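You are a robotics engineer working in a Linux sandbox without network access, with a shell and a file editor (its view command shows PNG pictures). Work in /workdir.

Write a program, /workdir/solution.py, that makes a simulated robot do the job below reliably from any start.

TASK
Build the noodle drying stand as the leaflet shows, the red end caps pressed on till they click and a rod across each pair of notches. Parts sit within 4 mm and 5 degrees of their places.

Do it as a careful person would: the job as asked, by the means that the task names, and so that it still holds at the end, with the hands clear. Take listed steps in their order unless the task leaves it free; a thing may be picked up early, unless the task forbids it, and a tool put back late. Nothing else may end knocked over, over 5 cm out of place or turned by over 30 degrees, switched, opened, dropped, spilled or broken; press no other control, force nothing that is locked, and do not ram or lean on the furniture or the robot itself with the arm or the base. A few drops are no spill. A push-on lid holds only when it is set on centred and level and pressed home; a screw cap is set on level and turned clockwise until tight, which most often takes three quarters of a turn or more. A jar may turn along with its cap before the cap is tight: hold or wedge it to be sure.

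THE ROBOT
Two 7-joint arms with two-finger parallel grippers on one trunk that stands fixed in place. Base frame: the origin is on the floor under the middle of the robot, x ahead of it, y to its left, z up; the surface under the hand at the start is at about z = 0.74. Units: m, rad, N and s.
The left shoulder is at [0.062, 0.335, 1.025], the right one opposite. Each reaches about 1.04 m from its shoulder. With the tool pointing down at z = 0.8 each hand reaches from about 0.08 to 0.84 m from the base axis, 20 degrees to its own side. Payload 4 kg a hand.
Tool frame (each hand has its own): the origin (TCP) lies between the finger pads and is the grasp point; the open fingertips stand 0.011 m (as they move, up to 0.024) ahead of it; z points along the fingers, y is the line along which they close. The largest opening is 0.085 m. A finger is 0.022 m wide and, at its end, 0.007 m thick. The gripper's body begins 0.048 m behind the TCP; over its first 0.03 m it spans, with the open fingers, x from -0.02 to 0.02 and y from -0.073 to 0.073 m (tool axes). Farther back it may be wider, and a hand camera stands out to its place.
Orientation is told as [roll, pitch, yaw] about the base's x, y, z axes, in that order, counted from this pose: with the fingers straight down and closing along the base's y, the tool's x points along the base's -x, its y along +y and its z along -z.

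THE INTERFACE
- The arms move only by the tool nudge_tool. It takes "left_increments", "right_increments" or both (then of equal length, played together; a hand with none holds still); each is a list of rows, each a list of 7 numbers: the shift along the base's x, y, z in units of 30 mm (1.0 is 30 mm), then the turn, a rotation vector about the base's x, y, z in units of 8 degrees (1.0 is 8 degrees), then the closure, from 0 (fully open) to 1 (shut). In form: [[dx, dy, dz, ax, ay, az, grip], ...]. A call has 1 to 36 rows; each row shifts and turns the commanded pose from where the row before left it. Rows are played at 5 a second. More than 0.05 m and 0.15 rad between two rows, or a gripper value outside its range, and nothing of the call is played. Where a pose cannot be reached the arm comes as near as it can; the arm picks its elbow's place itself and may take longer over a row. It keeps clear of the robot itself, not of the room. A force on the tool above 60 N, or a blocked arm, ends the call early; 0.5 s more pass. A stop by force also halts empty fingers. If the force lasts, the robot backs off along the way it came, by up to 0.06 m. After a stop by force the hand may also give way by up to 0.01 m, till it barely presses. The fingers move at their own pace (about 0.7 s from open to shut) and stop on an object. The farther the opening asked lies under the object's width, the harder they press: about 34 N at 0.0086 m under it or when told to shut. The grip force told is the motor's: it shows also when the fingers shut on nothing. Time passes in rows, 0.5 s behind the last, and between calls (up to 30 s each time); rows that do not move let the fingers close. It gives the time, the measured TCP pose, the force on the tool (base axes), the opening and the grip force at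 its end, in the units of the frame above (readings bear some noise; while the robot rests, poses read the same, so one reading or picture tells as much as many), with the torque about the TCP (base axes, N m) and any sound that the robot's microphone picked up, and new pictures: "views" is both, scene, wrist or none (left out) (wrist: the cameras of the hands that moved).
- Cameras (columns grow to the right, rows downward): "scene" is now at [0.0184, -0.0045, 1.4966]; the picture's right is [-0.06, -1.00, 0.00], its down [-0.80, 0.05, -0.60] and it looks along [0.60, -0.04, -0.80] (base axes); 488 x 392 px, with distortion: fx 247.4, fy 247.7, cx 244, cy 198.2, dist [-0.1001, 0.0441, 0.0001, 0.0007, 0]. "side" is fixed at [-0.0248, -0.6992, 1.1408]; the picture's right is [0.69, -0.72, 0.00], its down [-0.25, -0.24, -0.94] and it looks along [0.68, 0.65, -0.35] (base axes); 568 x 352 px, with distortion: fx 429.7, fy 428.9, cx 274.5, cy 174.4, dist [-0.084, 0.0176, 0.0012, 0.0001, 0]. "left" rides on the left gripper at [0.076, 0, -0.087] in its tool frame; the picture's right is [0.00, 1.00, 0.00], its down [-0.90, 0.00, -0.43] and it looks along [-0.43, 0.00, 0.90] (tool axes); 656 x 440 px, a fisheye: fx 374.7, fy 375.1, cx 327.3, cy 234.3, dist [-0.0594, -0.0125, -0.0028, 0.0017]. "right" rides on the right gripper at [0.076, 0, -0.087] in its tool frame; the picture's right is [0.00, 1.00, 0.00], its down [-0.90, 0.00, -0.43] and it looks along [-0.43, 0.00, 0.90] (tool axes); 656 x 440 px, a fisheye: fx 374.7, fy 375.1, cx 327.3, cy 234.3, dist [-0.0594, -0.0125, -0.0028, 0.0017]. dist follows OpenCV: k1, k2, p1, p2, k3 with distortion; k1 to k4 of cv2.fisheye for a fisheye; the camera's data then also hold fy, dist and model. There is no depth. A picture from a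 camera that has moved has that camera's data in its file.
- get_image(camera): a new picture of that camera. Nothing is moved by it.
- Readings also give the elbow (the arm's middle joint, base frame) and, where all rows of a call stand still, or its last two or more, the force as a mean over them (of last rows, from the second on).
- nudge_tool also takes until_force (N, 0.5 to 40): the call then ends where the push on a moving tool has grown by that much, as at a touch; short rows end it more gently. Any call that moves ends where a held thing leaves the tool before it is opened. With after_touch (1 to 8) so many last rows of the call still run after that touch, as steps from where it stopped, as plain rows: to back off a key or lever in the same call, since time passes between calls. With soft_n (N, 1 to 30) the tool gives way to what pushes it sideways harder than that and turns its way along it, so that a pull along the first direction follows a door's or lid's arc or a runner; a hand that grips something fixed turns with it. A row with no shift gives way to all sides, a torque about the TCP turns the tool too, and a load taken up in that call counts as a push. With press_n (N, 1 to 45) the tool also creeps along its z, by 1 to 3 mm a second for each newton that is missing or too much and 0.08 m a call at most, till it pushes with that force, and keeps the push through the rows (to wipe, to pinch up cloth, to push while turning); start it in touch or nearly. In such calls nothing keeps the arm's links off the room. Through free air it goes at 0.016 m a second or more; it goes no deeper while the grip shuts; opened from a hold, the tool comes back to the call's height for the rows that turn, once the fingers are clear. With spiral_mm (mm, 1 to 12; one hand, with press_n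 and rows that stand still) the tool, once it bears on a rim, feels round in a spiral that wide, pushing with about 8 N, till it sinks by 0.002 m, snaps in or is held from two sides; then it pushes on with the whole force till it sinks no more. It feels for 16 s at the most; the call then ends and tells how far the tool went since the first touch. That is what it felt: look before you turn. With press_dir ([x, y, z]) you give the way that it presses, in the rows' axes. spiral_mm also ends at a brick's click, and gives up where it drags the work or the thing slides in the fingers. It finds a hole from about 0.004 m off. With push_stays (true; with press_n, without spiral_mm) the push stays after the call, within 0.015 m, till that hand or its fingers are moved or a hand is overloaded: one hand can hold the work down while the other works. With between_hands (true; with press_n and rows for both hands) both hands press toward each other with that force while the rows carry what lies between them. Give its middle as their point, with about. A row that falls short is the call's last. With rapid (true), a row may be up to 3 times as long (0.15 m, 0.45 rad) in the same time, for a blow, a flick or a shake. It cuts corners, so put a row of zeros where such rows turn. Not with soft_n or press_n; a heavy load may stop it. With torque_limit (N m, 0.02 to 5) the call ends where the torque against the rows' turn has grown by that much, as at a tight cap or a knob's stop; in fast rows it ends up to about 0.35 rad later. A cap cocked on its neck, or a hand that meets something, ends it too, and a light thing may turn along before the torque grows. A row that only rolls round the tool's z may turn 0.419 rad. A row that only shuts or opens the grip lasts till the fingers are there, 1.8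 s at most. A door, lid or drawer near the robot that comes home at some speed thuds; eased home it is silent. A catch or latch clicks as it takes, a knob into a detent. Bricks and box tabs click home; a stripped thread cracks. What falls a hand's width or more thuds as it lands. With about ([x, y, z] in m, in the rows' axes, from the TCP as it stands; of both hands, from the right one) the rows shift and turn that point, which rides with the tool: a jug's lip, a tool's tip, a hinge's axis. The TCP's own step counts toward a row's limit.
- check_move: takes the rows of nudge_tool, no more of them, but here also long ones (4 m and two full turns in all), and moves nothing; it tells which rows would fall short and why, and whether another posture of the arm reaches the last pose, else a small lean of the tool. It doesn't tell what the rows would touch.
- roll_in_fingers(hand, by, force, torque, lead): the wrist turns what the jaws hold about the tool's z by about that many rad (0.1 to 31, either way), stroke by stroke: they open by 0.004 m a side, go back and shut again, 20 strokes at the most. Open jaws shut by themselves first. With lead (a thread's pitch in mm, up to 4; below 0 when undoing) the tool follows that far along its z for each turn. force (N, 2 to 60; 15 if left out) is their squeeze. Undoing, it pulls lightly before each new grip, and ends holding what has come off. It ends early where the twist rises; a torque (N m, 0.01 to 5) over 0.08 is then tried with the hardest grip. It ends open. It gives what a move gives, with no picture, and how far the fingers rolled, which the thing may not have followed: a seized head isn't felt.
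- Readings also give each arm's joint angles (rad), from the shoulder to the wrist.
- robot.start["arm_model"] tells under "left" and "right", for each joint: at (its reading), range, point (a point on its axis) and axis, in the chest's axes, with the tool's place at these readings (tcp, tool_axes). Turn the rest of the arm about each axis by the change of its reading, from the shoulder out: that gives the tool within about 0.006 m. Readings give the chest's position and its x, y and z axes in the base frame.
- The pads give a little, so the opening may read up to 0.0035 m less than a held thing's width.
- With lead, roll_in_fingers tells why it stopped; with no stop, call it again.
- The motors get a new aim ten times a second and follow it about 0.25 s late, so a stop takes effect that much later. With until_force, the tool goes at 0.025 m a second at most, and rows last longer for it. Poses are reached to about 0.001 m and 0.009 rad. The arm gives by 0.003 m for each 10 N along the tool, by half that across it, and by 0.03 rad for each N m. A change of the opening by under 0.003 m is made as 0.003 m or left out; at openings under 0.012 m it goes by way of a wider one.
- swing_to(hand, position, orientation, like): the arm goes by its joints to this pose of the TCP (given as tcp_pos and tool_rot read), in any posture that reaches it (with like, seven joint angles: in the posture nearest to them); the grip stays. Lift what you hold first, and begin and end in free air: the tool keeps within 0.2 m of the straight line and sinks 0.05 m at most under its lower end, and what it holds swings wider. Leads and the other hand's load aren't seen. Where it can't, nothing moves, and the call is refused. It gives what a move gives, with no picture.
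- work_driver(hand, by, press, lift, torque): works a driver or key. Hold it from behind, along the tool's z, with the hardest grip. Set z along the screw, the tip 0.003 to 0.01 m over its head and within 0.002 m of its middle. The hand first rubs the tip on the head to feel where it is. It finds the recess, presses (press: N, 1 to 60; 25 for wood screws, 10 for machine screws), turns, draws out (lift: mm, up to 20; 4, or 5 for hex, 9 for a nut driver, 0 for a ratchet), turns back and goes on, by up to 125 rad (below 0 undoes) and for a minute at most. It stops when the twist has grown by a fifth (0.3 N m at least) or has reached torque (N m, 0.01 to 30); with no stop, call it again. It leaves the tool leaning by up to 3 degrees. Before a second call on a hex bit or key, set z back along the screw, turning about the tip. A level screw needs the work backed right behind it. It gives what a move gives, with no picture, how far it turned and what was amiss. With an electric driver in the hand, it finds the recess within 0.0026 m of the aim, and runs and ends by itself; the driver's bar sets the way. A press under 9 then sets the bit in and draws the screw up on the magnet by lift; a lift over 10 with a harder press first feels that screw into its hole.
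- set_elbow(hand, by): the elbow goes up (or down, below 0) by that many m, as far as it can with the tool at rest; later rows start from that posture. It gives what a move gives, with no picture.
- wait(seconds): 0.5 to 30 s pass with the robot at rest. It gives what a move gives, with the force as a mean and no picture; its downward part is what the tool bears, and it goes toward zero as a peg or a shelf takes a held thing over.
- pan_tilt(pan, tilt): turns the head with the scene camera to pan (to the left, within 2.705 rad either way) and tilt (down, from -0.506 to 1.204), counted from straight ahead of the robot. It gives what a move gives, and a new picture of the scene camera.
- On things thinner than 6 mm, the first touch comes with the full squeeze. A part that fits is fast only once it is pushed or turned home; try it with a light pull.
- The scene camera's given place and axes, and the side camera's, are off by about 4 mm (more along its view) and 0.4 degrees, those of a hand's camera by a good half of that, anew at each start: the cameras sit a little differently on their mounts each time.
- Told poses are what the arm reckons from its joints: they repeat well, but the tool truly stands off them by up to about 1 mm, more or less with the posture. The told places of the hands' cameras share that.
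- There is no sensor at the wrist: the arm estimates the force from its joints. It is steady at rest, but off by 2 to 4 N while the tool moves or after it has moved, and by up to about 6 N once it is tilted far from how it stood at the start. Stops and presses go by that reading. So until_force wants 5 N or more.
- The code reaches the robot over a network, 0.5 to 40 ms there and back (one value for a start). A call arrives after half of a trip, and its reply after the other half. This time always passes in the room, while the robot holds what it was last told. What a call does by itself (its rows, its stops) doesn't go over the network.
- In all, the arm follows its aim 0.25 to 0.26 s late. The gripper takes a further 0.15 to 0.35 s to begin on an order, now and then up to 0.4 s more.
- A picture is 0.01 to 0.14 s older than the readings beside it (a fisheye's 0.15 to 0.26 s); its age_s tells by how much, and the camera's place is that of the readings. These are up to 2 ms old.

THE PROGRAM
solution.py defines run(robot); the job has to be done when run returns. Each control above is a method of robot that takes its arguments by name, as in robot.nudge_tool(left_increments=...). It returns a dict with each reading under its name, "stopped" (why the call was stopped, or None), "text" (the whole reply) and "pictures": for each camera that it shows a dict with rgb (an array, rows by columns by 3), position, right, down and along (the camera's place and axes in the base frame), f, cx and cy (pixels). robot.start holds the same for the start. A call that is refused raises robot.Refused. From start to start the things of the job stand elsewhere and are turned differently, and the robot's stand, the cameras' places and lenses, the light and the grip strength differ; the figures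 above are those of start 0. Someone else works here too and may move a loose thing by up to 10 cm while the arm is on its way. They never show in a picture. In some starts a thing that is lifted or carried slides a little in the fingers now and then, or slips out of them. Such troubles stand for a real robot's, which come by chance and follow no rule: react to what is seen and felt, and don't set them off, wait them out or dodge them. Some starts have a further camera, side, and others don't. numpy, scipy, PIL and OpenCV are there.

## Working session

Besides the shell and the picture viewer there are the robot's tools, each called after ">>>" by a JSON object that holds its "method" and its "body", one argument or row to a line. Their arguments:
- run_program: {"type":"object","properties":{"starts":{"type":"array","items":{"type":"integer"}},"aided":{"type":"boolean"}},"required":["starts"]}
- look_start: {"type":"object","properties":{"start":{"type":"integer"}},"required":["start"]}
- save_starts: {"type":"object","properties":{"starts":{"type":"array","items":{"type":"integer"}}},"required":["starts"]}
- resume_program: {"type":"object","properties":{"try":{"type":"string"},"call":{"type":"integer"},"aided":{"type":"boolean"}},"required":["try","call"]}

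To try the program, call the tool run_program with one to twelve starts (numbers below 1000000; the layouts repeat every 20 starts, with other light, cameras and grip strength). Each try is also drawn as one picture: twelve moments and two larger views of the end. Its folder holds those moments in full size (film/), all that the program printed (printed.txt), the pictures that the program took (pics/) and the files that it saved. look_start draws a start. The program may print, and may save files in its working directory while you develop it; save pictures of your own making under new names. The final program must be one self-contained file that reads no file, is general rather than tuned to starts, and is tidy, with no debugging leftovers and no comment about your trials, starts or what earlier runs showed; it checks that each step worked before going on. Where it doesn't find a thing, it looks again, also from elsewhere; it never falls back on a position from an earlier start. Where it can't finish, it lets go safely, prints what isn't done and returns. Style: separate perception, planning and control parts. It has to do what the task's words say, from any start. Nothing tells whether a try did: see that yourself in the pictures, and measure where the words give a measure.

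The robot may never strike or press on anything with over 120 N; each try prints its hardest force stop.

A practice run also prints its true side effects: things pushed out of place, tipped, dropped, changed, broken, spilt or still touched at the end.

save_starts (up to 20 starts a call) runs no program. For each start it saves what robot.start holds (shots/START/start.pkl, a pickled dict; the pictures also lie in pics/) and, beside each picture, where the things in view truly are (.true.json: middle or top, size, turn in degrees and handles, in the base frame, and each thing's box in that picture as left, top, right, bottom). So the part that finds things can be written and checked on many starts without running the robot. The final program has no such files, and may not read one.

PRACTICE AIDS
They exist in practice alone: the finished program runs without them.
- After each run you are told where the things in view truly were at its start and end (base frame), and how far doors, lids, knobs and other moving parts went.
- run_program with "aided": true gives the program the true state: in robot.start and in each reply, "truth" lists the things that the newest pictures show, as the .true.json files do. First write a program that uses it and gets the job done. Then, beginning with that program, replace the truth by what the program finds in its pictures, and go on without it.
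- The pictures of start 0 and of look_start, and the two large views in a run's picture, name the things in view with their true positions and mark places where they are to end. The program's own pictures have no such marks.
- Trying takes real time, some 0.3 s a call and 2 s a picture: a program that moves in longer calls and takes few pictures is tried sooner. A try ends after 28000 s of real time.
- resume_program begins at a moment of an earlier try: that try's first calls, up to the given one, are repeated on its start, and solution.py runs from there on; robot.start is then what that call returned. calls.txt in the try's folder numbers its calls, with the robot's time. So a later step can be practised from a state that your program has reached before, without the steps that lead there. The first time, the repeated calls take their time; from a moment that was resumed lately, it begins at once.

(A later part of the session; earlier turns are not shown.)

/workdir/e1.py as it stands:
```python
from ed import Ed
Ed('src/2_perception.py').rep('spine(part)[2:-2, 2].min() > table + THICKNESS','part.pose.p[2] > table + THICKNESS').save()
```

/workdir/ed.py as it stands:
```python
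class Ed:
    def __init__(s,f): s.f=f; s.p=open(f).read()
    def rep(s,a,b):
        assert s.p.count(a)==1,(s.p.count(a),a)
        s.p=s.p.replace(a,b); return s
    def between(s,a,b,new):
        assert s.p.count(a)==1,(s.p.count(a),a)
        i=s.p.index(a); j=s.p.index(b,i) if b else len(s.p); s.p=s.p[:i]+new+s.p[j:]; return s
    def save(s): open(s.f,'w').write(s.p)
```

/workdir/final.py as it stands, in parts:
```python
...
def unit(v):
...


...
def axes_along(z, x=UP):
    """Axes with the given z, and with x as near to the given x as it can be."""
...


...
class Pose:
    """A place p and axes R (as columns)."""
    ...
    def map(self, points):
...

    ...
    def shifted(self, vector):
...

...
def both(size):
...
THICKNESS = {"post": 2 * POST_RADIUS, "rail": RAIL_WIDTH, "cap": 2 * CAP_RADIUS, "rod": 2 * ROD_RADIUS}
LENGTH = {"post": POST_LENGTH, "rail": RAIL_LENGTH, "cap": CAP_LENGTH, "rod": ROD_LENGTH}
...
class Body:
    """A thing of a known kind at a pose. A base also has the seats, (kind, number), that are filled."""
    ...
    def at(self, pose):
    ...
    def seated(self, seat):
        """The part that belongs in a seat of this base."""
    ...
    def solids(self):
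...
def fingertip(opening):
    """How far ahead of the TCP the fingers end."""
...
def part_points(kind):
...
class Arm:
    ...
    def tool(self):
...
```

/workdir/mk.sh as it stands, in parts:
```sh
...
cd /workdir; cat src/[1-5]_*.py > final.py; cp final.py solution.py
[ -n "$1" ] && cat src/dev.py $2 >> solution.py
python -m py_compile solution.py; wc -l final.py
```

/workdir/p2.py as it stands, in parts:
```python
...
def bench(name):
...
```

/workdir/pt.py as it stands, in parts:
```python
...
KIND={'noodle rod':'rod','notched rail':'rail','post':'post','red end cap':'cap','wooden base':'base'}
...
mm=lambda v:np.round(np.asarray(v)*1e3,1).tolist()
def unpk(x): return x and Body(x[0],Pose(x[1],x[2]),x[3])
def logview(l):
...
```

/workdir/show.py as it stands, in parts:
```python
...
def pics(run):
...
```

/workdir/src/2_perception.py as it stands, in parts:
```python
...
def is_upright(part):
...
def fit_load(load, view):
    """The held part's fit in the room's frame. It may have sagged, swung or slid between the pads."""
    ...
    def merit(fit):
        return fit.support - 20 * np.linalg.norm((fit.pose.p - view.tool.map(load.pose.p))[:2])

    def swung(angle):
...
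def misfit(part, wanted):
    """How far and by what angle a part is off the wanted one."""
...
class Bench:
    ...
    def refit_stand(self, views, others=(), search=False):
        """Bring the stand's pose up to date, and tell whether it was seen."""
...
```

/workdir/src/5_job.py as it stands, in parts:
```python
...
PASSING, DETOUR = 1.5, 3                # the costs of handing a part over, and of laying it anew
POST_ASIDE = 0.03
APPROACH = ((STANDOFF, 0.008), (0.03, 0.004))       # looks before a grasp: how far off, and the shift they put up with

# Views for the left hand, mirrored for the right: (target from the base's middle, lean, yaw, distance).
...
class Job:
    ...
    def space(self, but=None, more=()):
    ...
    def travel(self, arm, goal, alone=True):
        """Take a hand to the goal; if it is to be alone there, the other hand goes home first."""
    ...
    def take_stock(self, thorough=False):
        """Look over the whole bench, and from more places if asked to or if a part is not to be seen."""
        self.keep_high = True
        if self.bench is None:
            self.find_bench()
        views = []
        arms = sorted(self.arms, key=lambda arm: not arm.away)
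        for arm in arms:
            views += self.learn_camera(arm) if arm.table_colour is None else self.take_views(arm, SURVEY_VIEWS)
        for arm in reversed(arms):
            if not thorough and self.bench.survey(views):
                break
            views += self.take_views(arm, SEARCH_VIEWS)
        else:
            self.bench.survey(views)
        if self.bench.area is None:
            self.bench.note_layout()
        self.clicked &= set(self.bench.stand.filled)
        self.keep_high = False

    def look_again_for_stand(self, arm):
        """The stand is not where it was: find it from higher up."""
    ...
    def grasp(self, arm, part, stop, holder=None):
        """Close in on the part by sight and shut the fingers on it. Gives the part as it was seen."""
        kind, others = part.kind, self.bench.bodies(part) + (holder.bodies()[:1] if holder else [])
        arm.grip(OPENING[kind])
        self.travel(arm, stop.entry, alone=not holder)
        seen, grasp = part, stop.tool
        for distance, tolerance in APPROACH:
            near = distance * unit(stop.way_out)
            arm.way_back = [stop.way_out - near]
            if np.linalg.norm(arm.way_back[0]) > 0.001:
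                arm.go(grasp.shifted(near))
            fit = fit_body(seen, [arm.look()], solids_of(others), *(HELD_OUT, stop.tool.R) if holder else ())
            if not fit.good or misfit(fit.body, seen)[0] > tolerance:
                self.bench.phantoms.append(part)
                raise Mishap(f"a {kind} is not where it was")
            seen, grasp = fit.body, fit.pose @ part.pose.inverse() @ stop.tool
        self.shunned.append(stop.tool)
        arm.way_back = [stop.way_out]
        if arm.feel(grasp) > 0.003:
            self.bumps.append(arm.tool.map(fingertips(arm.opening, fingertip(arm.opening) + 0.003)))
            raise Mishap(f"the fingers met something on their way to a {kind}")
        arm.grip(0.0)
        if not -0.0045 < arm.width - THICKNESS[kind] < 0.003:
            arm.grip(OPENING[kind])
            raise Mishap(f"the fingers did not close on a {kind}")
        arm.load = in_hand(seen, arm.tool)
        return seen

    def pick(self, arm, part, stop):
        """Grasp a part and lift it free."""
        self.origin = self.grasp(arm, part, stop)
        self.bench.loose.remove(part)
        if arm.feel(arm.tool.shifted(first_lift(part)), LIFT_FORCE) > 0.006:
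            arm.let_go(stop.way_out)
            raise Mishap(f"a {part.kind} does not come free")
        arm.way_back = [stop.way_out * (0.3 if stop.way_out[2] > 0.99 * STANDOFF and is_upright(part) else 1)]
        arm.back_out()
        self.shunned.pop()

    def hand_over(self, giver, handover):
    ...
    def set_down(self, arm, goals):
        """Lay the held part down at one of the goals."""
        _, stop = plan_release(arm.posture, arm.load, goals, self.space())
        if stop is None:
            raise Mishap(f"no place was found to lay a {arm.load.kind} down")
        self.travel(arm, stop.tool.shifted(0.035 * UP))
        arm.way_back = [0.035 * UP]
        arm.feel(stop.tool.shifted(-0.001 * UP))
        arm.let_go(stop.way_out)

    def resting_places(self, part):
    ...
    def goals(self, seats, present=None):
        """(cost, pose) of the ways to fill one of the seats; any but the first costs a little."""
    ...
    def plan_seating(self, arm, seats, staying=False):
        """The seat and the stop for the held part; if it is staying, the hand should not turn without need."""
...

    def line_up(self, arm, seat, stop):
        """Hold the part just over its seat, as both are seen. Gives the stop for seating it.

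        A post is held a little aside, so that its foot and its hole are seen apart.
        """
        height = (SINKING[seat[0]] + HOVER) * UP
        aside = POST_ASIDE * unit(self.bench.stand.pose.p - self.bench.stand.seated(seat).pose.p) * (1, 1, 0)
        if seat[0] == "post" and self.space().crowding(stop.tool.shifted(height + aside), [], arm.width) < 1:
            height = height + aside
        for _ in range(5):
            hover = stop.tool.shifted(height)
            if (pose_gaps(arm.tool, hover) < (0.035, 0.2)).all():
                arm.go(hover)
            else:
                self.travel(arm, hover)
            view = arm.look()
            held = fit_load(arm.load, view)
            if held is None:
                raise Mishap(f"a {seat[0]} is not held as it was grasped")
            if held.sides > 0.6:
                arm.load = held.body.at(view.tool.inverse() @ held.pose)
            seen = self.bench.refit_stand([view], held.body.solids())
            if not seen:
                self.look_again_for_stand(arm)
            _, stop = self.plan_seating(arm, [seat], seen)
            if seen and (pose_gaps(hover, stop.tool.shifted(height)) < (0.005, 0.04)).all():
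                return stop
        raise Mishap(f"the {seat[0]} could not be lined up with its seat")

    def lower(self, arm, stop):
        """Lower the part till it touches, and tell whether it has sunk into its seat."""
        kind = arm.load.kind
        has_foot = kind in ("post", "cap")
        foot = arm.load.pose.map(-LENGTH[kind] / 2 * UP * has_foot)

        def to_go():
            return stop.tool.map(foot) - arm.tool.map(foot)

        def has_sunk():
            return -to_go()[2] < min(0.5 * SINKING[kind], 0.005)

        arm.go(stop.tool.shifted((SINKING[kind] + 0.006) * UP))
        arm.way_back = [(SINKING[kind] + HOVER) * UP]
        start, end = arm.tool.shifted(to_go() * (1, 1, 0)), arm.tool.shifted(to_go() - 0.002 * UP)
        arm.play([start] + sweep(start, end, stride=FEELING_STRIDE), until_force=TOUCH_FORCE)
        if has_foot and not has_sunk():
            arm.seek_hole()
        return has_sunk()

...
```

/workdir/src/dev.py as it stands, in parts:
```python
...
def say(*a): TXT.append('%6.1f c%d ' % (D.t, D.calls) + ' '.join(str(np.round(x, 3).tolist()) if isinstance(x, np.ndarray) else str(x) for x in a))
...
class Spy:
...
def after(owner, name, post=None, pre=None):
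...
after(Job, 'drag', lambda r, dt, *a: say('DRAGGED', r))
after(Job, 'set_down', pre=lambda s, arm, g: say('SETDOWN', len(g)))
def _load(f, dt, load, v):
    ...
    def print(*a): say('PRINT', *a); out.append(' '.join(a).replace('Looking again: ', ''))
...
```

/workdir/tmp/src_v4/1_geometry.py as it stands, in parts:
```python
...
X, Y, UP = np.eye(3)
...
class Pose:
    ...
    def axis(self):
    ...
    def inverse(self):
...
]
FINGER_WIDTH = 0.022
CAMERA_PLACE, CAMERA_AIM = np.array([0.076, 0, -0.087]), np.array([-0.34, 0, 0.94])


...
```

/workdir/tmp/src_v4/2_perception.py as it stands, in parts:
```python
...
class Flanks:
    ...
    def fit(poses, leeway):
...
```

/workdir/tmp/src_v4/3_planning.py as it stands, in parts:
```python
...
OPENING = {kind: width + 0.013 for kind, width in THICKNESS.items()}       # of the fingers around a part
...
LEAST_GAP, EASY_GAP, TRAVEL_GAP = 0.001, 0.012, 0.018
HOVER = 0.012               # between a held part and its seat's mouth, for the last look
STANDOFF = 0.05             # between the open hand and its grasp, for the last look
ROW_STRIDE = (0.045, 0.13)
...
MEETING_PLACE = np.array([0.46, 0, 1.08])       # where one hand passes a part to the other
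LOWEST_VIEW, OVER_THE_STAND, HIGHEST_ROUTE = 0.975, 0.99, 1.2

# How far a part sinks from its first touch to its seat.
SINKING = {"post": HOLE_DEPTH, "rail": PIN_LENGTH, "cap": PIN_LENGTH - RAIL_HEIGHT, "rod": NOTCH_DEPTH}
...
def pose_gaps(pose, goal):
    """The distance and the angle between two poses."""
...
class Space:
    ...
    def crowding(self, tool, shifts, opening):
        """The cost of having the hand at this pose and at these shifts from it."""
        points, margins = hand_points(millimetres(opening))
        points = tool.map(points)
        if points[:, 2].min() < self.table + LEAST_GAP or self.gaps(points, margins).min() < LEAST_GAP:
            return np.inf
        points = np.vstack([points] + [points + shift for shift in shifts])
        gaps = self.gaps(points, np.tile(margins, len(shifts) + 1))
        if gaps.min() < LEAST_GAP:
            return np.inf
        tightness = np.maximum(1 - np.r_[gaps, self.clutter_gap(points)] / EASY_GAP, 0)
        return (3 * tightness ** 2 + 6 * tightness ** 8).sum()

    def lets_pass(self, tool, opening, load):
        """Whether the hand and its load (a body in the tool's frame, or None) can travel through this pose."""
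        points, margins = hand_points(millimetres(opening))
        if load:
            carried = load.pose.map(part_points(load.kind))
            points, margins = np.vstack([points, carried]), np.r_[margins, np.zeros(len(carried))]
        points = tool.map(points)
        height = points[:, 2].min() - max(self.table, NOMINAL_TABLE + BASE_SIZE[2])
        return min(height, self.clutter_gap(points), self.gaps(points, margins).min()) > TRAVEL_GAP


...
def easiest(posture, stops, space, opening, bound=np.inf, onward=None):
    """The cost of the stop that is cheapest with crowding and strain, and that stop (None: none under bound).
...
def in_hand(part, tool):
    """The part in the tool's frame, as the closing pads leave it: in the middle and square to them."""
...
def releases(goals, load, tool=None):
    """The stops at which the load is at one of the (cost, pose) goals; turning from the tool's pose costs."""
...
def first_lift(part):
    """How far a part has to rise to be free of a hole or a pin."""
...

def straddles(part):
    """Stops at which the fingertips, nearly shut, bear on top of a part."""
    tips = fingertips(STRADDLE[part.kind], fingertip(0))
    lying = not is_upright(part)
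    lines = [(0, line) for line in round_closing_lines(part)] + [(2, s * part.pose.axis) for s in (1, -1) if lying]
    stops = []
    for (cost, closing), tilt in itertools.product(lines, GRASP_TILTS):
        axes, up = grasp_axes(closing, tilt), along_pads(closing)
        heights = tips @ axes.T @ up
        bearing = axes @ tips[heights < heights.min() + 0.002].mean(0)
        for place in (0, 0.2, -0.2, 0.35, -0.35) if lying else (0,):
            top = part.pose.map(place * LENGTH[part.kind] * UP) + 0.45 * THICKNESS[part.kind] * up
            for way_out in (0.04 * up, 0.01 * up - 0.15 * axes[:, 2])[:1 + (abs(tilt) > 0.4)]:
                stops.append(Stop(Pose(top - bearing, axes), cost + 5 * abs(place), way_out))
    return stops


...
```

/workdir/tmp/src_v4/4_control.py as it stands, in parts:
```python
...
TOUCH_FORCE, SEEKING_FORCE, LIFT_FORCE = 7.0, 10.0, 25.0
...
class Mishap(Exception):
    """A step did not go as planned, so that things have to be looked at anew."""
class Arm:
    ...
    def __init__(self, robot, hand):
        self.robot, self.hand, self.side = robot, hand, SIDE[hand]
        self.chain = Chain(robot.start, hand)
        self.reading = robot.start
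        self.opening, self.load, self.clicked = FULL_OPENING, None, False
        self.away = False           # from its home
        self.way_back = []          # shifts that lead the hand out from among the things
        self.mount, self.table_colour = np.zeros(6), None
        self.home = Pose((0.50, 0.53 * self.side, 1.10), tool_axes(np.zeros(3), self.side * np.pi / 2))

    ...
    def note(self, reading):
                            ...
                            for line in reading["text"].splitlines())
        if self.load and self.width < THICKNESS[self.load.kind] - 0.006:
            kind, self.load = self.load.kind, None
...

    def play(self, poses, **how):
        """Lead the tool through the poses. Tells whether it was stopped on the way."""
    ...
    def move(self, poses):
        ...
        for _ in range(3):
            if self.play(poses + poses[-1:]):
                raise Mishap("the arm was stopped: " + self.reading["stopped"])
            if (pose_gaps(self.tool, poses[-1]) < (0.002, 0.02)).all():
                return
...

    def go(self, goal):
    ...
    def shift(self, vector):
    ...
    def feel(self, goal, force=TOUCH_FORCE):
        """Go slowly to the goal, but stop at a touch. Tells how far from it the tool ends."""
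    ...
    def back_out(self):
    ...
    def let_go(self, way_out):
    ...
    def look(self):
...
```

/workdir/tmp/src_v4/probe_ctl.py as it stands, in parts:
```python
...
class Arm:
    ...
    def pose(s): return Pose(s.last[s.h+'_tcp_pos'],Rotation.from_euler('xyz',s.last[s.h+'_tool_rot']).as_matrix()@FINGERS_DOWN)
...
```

```bash
cd /workdir && python - <<'E'
from ed import Ed
Ed('src/1_geometry.py').rep("FINGER_WIDTH = 0.022\n","FINGER_WIDTH = 0.022\nPINCH = 0.016 * UP          # about where the pads hold a part\n").save()
E
cat > t16.py <<'E'
exec(open('pt.py').read())
for r,i in (('025_start523',82),('025_start523',83),('025_start523',89),('025_start540',26),('025_start540',87),('025_start540',89),('024_start523',33),('024_start531',37),('024_start531',45),('024_start531',49),('023_start100',24),('024_start521',30),('024_start533',62),('023_start5',245)):
    l=pics('runs/'+r)[i]; b=unpk(l['load']); v=logview(l); t0=time.time(); f=fit_load(b,v); p=v.tool.inverse()@f.pose
    T=[t for t in l['truth'] if KIND.get(t['name'])==b.kind]; t=min(T,key=lambda t:np.linalg.norm(f.pose.p-t['centre']))
    print(r,i,b.kind,'%.2f %.2f n%d'%(f.sides,f.ends,f.count),mm(p.p-b.pose.p),'tilt %.0f'%np.degrees(np.arccos(f.pose.axis[2])),'terr',mm(f.pose.p-t['centre']),t['tilt'],'%.1fs'%(time.time()-t0))
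E
python t16.py
```

```text
025_start523 82 rod 0.79 0.67 n92 [19.3, -1.8, 85.6] tilt 20 terr [-3.2, 0.7, -4.9] 20 1.8s
025_start523 83 rod 0.89 0.69 n91 [21.1, -1.3, 84.5] tilt 19 terr [-0.4, 1.2, -3.2] 19 1.8s
025_start523 89 rod 0.33 0.45 n51 [-1.2, -0.5, 1.4] tilt 85 terr [13.2, 41.2, 6.9] 92 1.8s
025_start540 26 post 0.91 0.78 n100 [-39.9, 1.0, 24.2] tilt 33 terr [-15.5, -9.4, 4.1] 19 1.9s
025_start540 87 rod 0.98 0.65 n84 [-23.5, -0.8, 46.0] tilt 133 terr [8.4, -17.8, -31.2] 94 1.8s
025_start540 89 rod 0.75 0.87 n66 [-30.9, 0.0, 1.8] tilt 96 terr [-0.7, -0.5, 0.7] 93 1.8s
024_start523 33 rail 0.88 0.86 n137 [-83.2, 0.2, 98.8] tilt 40 terr [2.2, -23.7, -98.1] 0 3.2s
024_start531 37 post 0.62 0.71 n90 [2.5, 0.3, -7.6] tilt 0 terr [1.8, 0.2, 7.5] 1 2.1s
024_start531 45 rail 0.93 0.68 n59 [-0.7, 1.5, 9.6] tilt 91 terr [1.1, 0.0, -1.9] 0 0.1s
024_start531 49 rail 0.92 0.78 n51 [-0.1, 1.6, 5.1] tilt 89 terr [1.3, -0.1, -1.4] 1 0.1s
023_start100 24 post 0.95 0.91 n110 [0.2, -0.3, 7.7] tilt 1 terr [0.1, 0.5, 0.3] 0 0.1s
024_start521 30 post 0.82 0.74 n90 [1.0, -0.6, -0.0] tilt 1 terr [-0.2, 0.5, 8.7] 0 0.1s
024_start533 62 rod 0.89 0.75 n67 [0.3, 0.5, 5.3] tilt 91 terr [-1.3, 0.1, -0.6] 87 0.1s
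023_start5 245 rod 0.73 0.86 n58 [0.6, -0.4, 2.5] tilt 90 terr [-0.8, 1.2, 2.2] 85 0.1s
```

```bash
cd /workdir && python - <<'E'
from ed import Ed
e=Ed('src/2_perception.py')
e.rep('''        return fit.support - 20 * np.linalg.norm((fit.pose.p - view.tool.map(load.pose.p))[:2])
''','''        shift = fit.pose.p - view.tool.map(load.pose.p)
        return fit.support - 20 * np.linalg.norm(shift[:2]) - 8 * max(shift[2], 0)
''').save()

e=Ed('src/3_planning.py')
e.rep('''HOVER = 0.012               # between a held part and its seat's mouth, for the last look
''','''HOVER, FIRST_HOVER = 0.012, 0.06        # between a held part and its seat's mouth, for the last and the first look
''')
e.rep("LOWEST_VIEW, OVER_THE_STAND, HIGHEST_ROUTE = 0.975, 0.99, 1.2\n","LOWEST_VIEW, OVER_THE_STAND, HIGHEST_ROUTE = 0.975, 1.01, 1.35\nDROOP = {\"post\": 0.0, \"rail\": 0.04, \"cap\": 0.0, \"rod\": 0.045}      # room left under a load, should it tip in the fingers\n")
e.rep('''        if load:
            carried = load.pose.map(part_points(load.kind))
            points, margins = np.vstack([points, carried]), np.r_[margins, np.zeros(len(carried))]
        points = tool.map(points)
''','''        points = tool.map(points)
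        for droop in np.linspace(0, DROOP[load.kind], 3) if load else ():
            carried = (tool @ load.pose).map(part_points(load.kind)) - droop * UP
            points, margins = np.vstack([points, carried]), np.r_[margins, np.zeros(len(carried))]
''')
e.rep('''def straddles(part):''','''def dangling(kind):
    """The worst that a load may be: hanging from the fingers by its end."""
    return Body(kind, Pose(PINCH + LENGTH[kind] / 2 * UP))


def plan_easing(posture, load, goals, space):
    """How to lay down a load that hangs askew, by swinging it about its lower end till it is level.

    Gives the tool's poses along that arc, or none if there is no room at any of the goals.
    """
    kind, pinch = load.kind, (fingertip(0) - 0.005) * UP
    x, _, z = max(load.pose.map(np.outer(both(LENGTH[kind]), UP)) - pinch, key=lambda end: end[2])
    outward, radius = np.copysign(1, x) * X, np.hypot(x, z)
    level = Body(kind, Pose(pinch + (radius - LENGTH[kind] / 2) * outward, axes_along(X, -UP)))

    def arc(stop, count):
        dips = np.linspace(max(np.arctan2(z, abs(x)), 0.05), 0, count)[:, None]
        return radius * ((1 - np.cos(dips)) * (stop.tool.R @ outward) + np.sin(dips) * UP)

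    def onward(stop, *_):
        shifts = [shift * (1, 1, 0) + rise * UP for shift in arc(stop, 8) for rise in (0, 0.06, 0.12)]
        return space.crowding(stop.tool, shifts, OPENING[kind])

    stops = [stop for stop in releases(goals, level) if stop.tool.axis[2] < -0.99]
    _, stop = easiest(posture, stops, space, OPENING[kind], np.inf, onward)
    return [stop.tool.shifted(shift) for shift in arc(stop, 30)] if stop else []


def straddles(part):''')
e.save()

e=Ed('src/4_control.py')
e.rep('''        self.away = False           # from its home
''','''        self.away = False           # from its home
        self.sure_of_load = True    # whether the load is known to sit in the fingers as noted
''')
e.rep("if self.load and self.width < THICKNESS[self.load.kind] - 0.006:","if self.load and self.width < 0.004:")
e.rep('''            if self.play(poses + poses[-1:]):
''','''            if self.play(poses + poses[-1:]):
                self.sure_of_load = False
''')
e.save()

e=Ed('src/5_job.py')
e.rep("        arm.load = in_hand(seen, arm.tool)\n","        arm.load, arm.sure_of_load = in_hand(seen, arm.tool), True\n")
e.rep('''        if arm.feel(arm.tool.shifted(first_lift(part)), LIFT_FORCE) > 0.006:
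            arm.let_go(stop.way_out)
            raise Mishap(f"a {part.kind} does not come free")
        arm.way_back = [stop.way_out * (0.3 if stop.way_out[2] > 0.99 * STANDOFF and is_upright(part) else 1)]
        arm.back_out()
        self.shunned.pop()
''','''        width = arm.width
        if arm.feel(arm.tool.shifted(first_lift(part)), LIFT_FORCE) > 0.006 or arm.width < width - 0.003:
            arm.let_go(stop.way_out)
            raise Mishap(f"a {part.kind} does not come up with the hand")
        arm.way_back = [stop.way_out * (0.3 if stop.way_out[2] > 0.99 * STANDOFF and is_upright(part) else 1)]
        arm.back_out()
        self.shunned.pop()
''')
e.rep('''        self.travel(arm, stop.tool.shifted(0.035 * UP))
        arm.way_back = [0.035 * UP]
        arm.feel(stop.tool.shifted(-0.001 * UP))
        arm.let_go(stop.way_out)
''','''        self.travel(arm, stop.tool.shifted(FIRST_HOVER * UP))
        arm.way_back = [FIRST_HOVER * UP]
        arm.feel(stop.tool.shifted(-0.001 * UP))
        arm.let_go(stop.way_out)

    def ease_down(self, arm):
        """Lay down a part that may hang askew: lower it till it touches, and swing it level about that end."""
        kind = arm.load.kind
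        arc = plan_easing(arm.posture, arm.load, self.resting_places(self.origin), self.space())
        if not arc:
            raise Mishap(f"no place was found to lay a {kind} down")
        spot = Pose((*arc[0].p[:2], arc[-1].p[2]), arc[0].R)
        self.travel(arm, spot.shifted((LENGTH[kind] + HOVER) * UP))
        arm.way_back = [LENGTH[kind] * UP]
        height = arm.feel(spot)
        if height > HOVER:
            scale = height / (arc[0].p[2] - spot.p[2])
            way = [arm.tool.shifted((pose.p - arc[0].p) * np.minimum(scale, (1, 1, scale))) for pose in arc]
            arm.play(way, until_force=LIFT_FORCE)
        arm.let_go(STANDOFF * UP)
''')
e.between('''    def line_up(self''','''    def lower(self''','''    def look_at_load(self, arm):
        """Note how the load sits in the fingers and where the stand is. Tells whether the stand was seen there."""
        view = arm.look()
        held = fit_load(arm.load, view)
        load, clear = held.body.at(view.tool.inverse() @ held.pose), held.sides > 0.45 and held.ends > 0.3
        if not clear or (misfit(load, arm.load) > MOST_SLIDE).any():
            arm.load, arm.sure_of_load = load if clear else dangling(load.kind), False
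            self.bench.refit_stand([view], search=True)
            raise Mishap(f"a {load.kind} has shifted in the fingers")
        if held.sides > 0.6:
            arm.load = load
        return self.bench.refit_stand([view], held.body.solids())

    def line_up(self, arm, seat, stop):
        """Bring the part down to just over its seat, as both are seen. Gives the stop for seating it.

        A post is held a little aside, so that its foot and its hole are seen apart.
        """
        mouth = SINKING[seat[0]] * UP
        aside = POST_ASIDE * unit(self.bench.stand.pose.p - self.bench.stand.seated(seat).pose.p) * (1, 1, 0)
        if seat[0] == "post" and self.space().crowding(stop.tool.shifted(mouth + aside + HOVER * UP), [], arm.width) < 1:
            mouth = mouth + aside
        for gap in [FIRST_HOVER] + 5 * [HOVER]:
            hover = stop.tool.shifted(mouth + gap * UP)
            if np.linalg.norm((hover.p - arm.tool.p) * (1, 1, 0.5)) < 0.04 and pose_gaps(arm.tool, hover)[1] < 0.2:
                arm.go(hover)
            else:
                self.travel(arm, hover)
            seen = self.look_at_load(arm)
            if not seen:
                self.look_again_for_stand(arm)
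            _, stop = self.plan_seating(arm, [seat], seen)
            if seen and (pose_gaps(hover, stop.tool.shifted(mouth + HOVER * UP)) < (0.005, 0.04)).all():
                return stop
        raise Mishap(f"the {seat[0]} could not be lined up with its seat")

''')
e.rep("return -to_go()[2] < min(0.5 * SINKING[kind], 0.005)","return -to_go()[2] < np.clip(0.4 * SINKING[kind], 0.004, 0.01)")
e.rep('''                self.keep_high = False
                self.set_down(arm, [(-1, self.origin.pose)] + self.resting_places(self.origin))
''','''                sure, arm.sure_of_load, self.keep_high = arm.sure_of_load, False, False
                if sure:
                    self.set_down(arm, [(-1, self.origin.pose)] + self.resting_places(self.origin))
                else:
                    self.ease_down(arm)
''')
e.rep("POST_ASIDE = 0.03\n","POST_ASIDE = 0.03\nMOST_SLIDE = (0.02, 0.3)                # a load that has shifted or turned by more is laid down and grasped anew\n")
e.save()
e=Ed('src/dev.py'); e.rep("after(Job, 'set_down'","after(Job, 'ease_down', pre=lambda s, arm: say('EASE', mm(arm.load.pose.p), arm.load.pose.axis))\nafter(Job, 'set_down'").save()
E
./mk.sh dev; cat src/x_drop.py src/x_short.py
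```

```text
2338 final.py

# ---- practice only: drop parts on the way ----
def drop_on_the_way(job, arm, seats, rng):
    seat, stop = job.plan_seating(arm, seats); kind = arm.load.kind
    way = route(arm.posture, stop.tool.shifted((SINKING[kind] + HOVER) * UP), job.space(), arm.opening, arm.load)
    k = int(rng.uniform(0, 1) * len(way)); wide = THICKNESS[kind] + 0.008
    if kind == 'rail':
        axis = (arm.tool @ arm.load.pose).axis; axis = axis * np.sign(axis[1])
        lean = Pose(arm.tool.p + 0.03 * UP, turn(-rng.uniform(0.7, 1.1) * axis) @ arm.tool.R)
        way = sweep(arm.tool, lean); way = way + way[-1:] * 3 + sweep(lean, lean.shifted(-0.06 * lean.axis + 0.02 * UP)); k = len(way) - 2; wide = 0.06
    poses = [arm.tool] + way + way[-1:] * 3
    rows = [[*map(float, pose_error(a, b) / np.repeat((SHIFT_UNIT, TURN_UNIT), 3)), 1.0 if i < k - 3 else 1 - wide / FULL_OPENING] for i, (a, b) in enumerate(zip(poses, poses[1:]))][:k + 3]
    arm.load = None; arm.opening = wide
    for i in range(0, len(rows), 36): arm.reading = arm.robot.nudge_tool(**{arm.hand + '_increments': rows[i:i + 36]})
    say('DROP', kind, k, len(way), arm.tool.p); arm.rest(1.5); arm.shift(0.06 * UP)
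_place = Job.place
def place(job, arm, seats):
    if not hasattr(job, 'rng'):
        job.rng = np.random.default_rng(int(abs(job.robot.start['left_tcp_pos'][2]) * 1e4))
        job.todo = {k: int(job.rng.integers(len(SEATS[k]))) + 1 for k in DROP}
    if job.todo.get(arm.load.kind) == len(seats):
        del job.todo[arm.load.kind]; drop_on_the_way(job, arm, seats, job.rng); raise Mishap('DROP ' + seats[0][0])
    return _place(job, arm, seats)
Job.place = place
DROP = ['post', 'rail', 'cap', 'rod']
MOST_TRIES = 2
```

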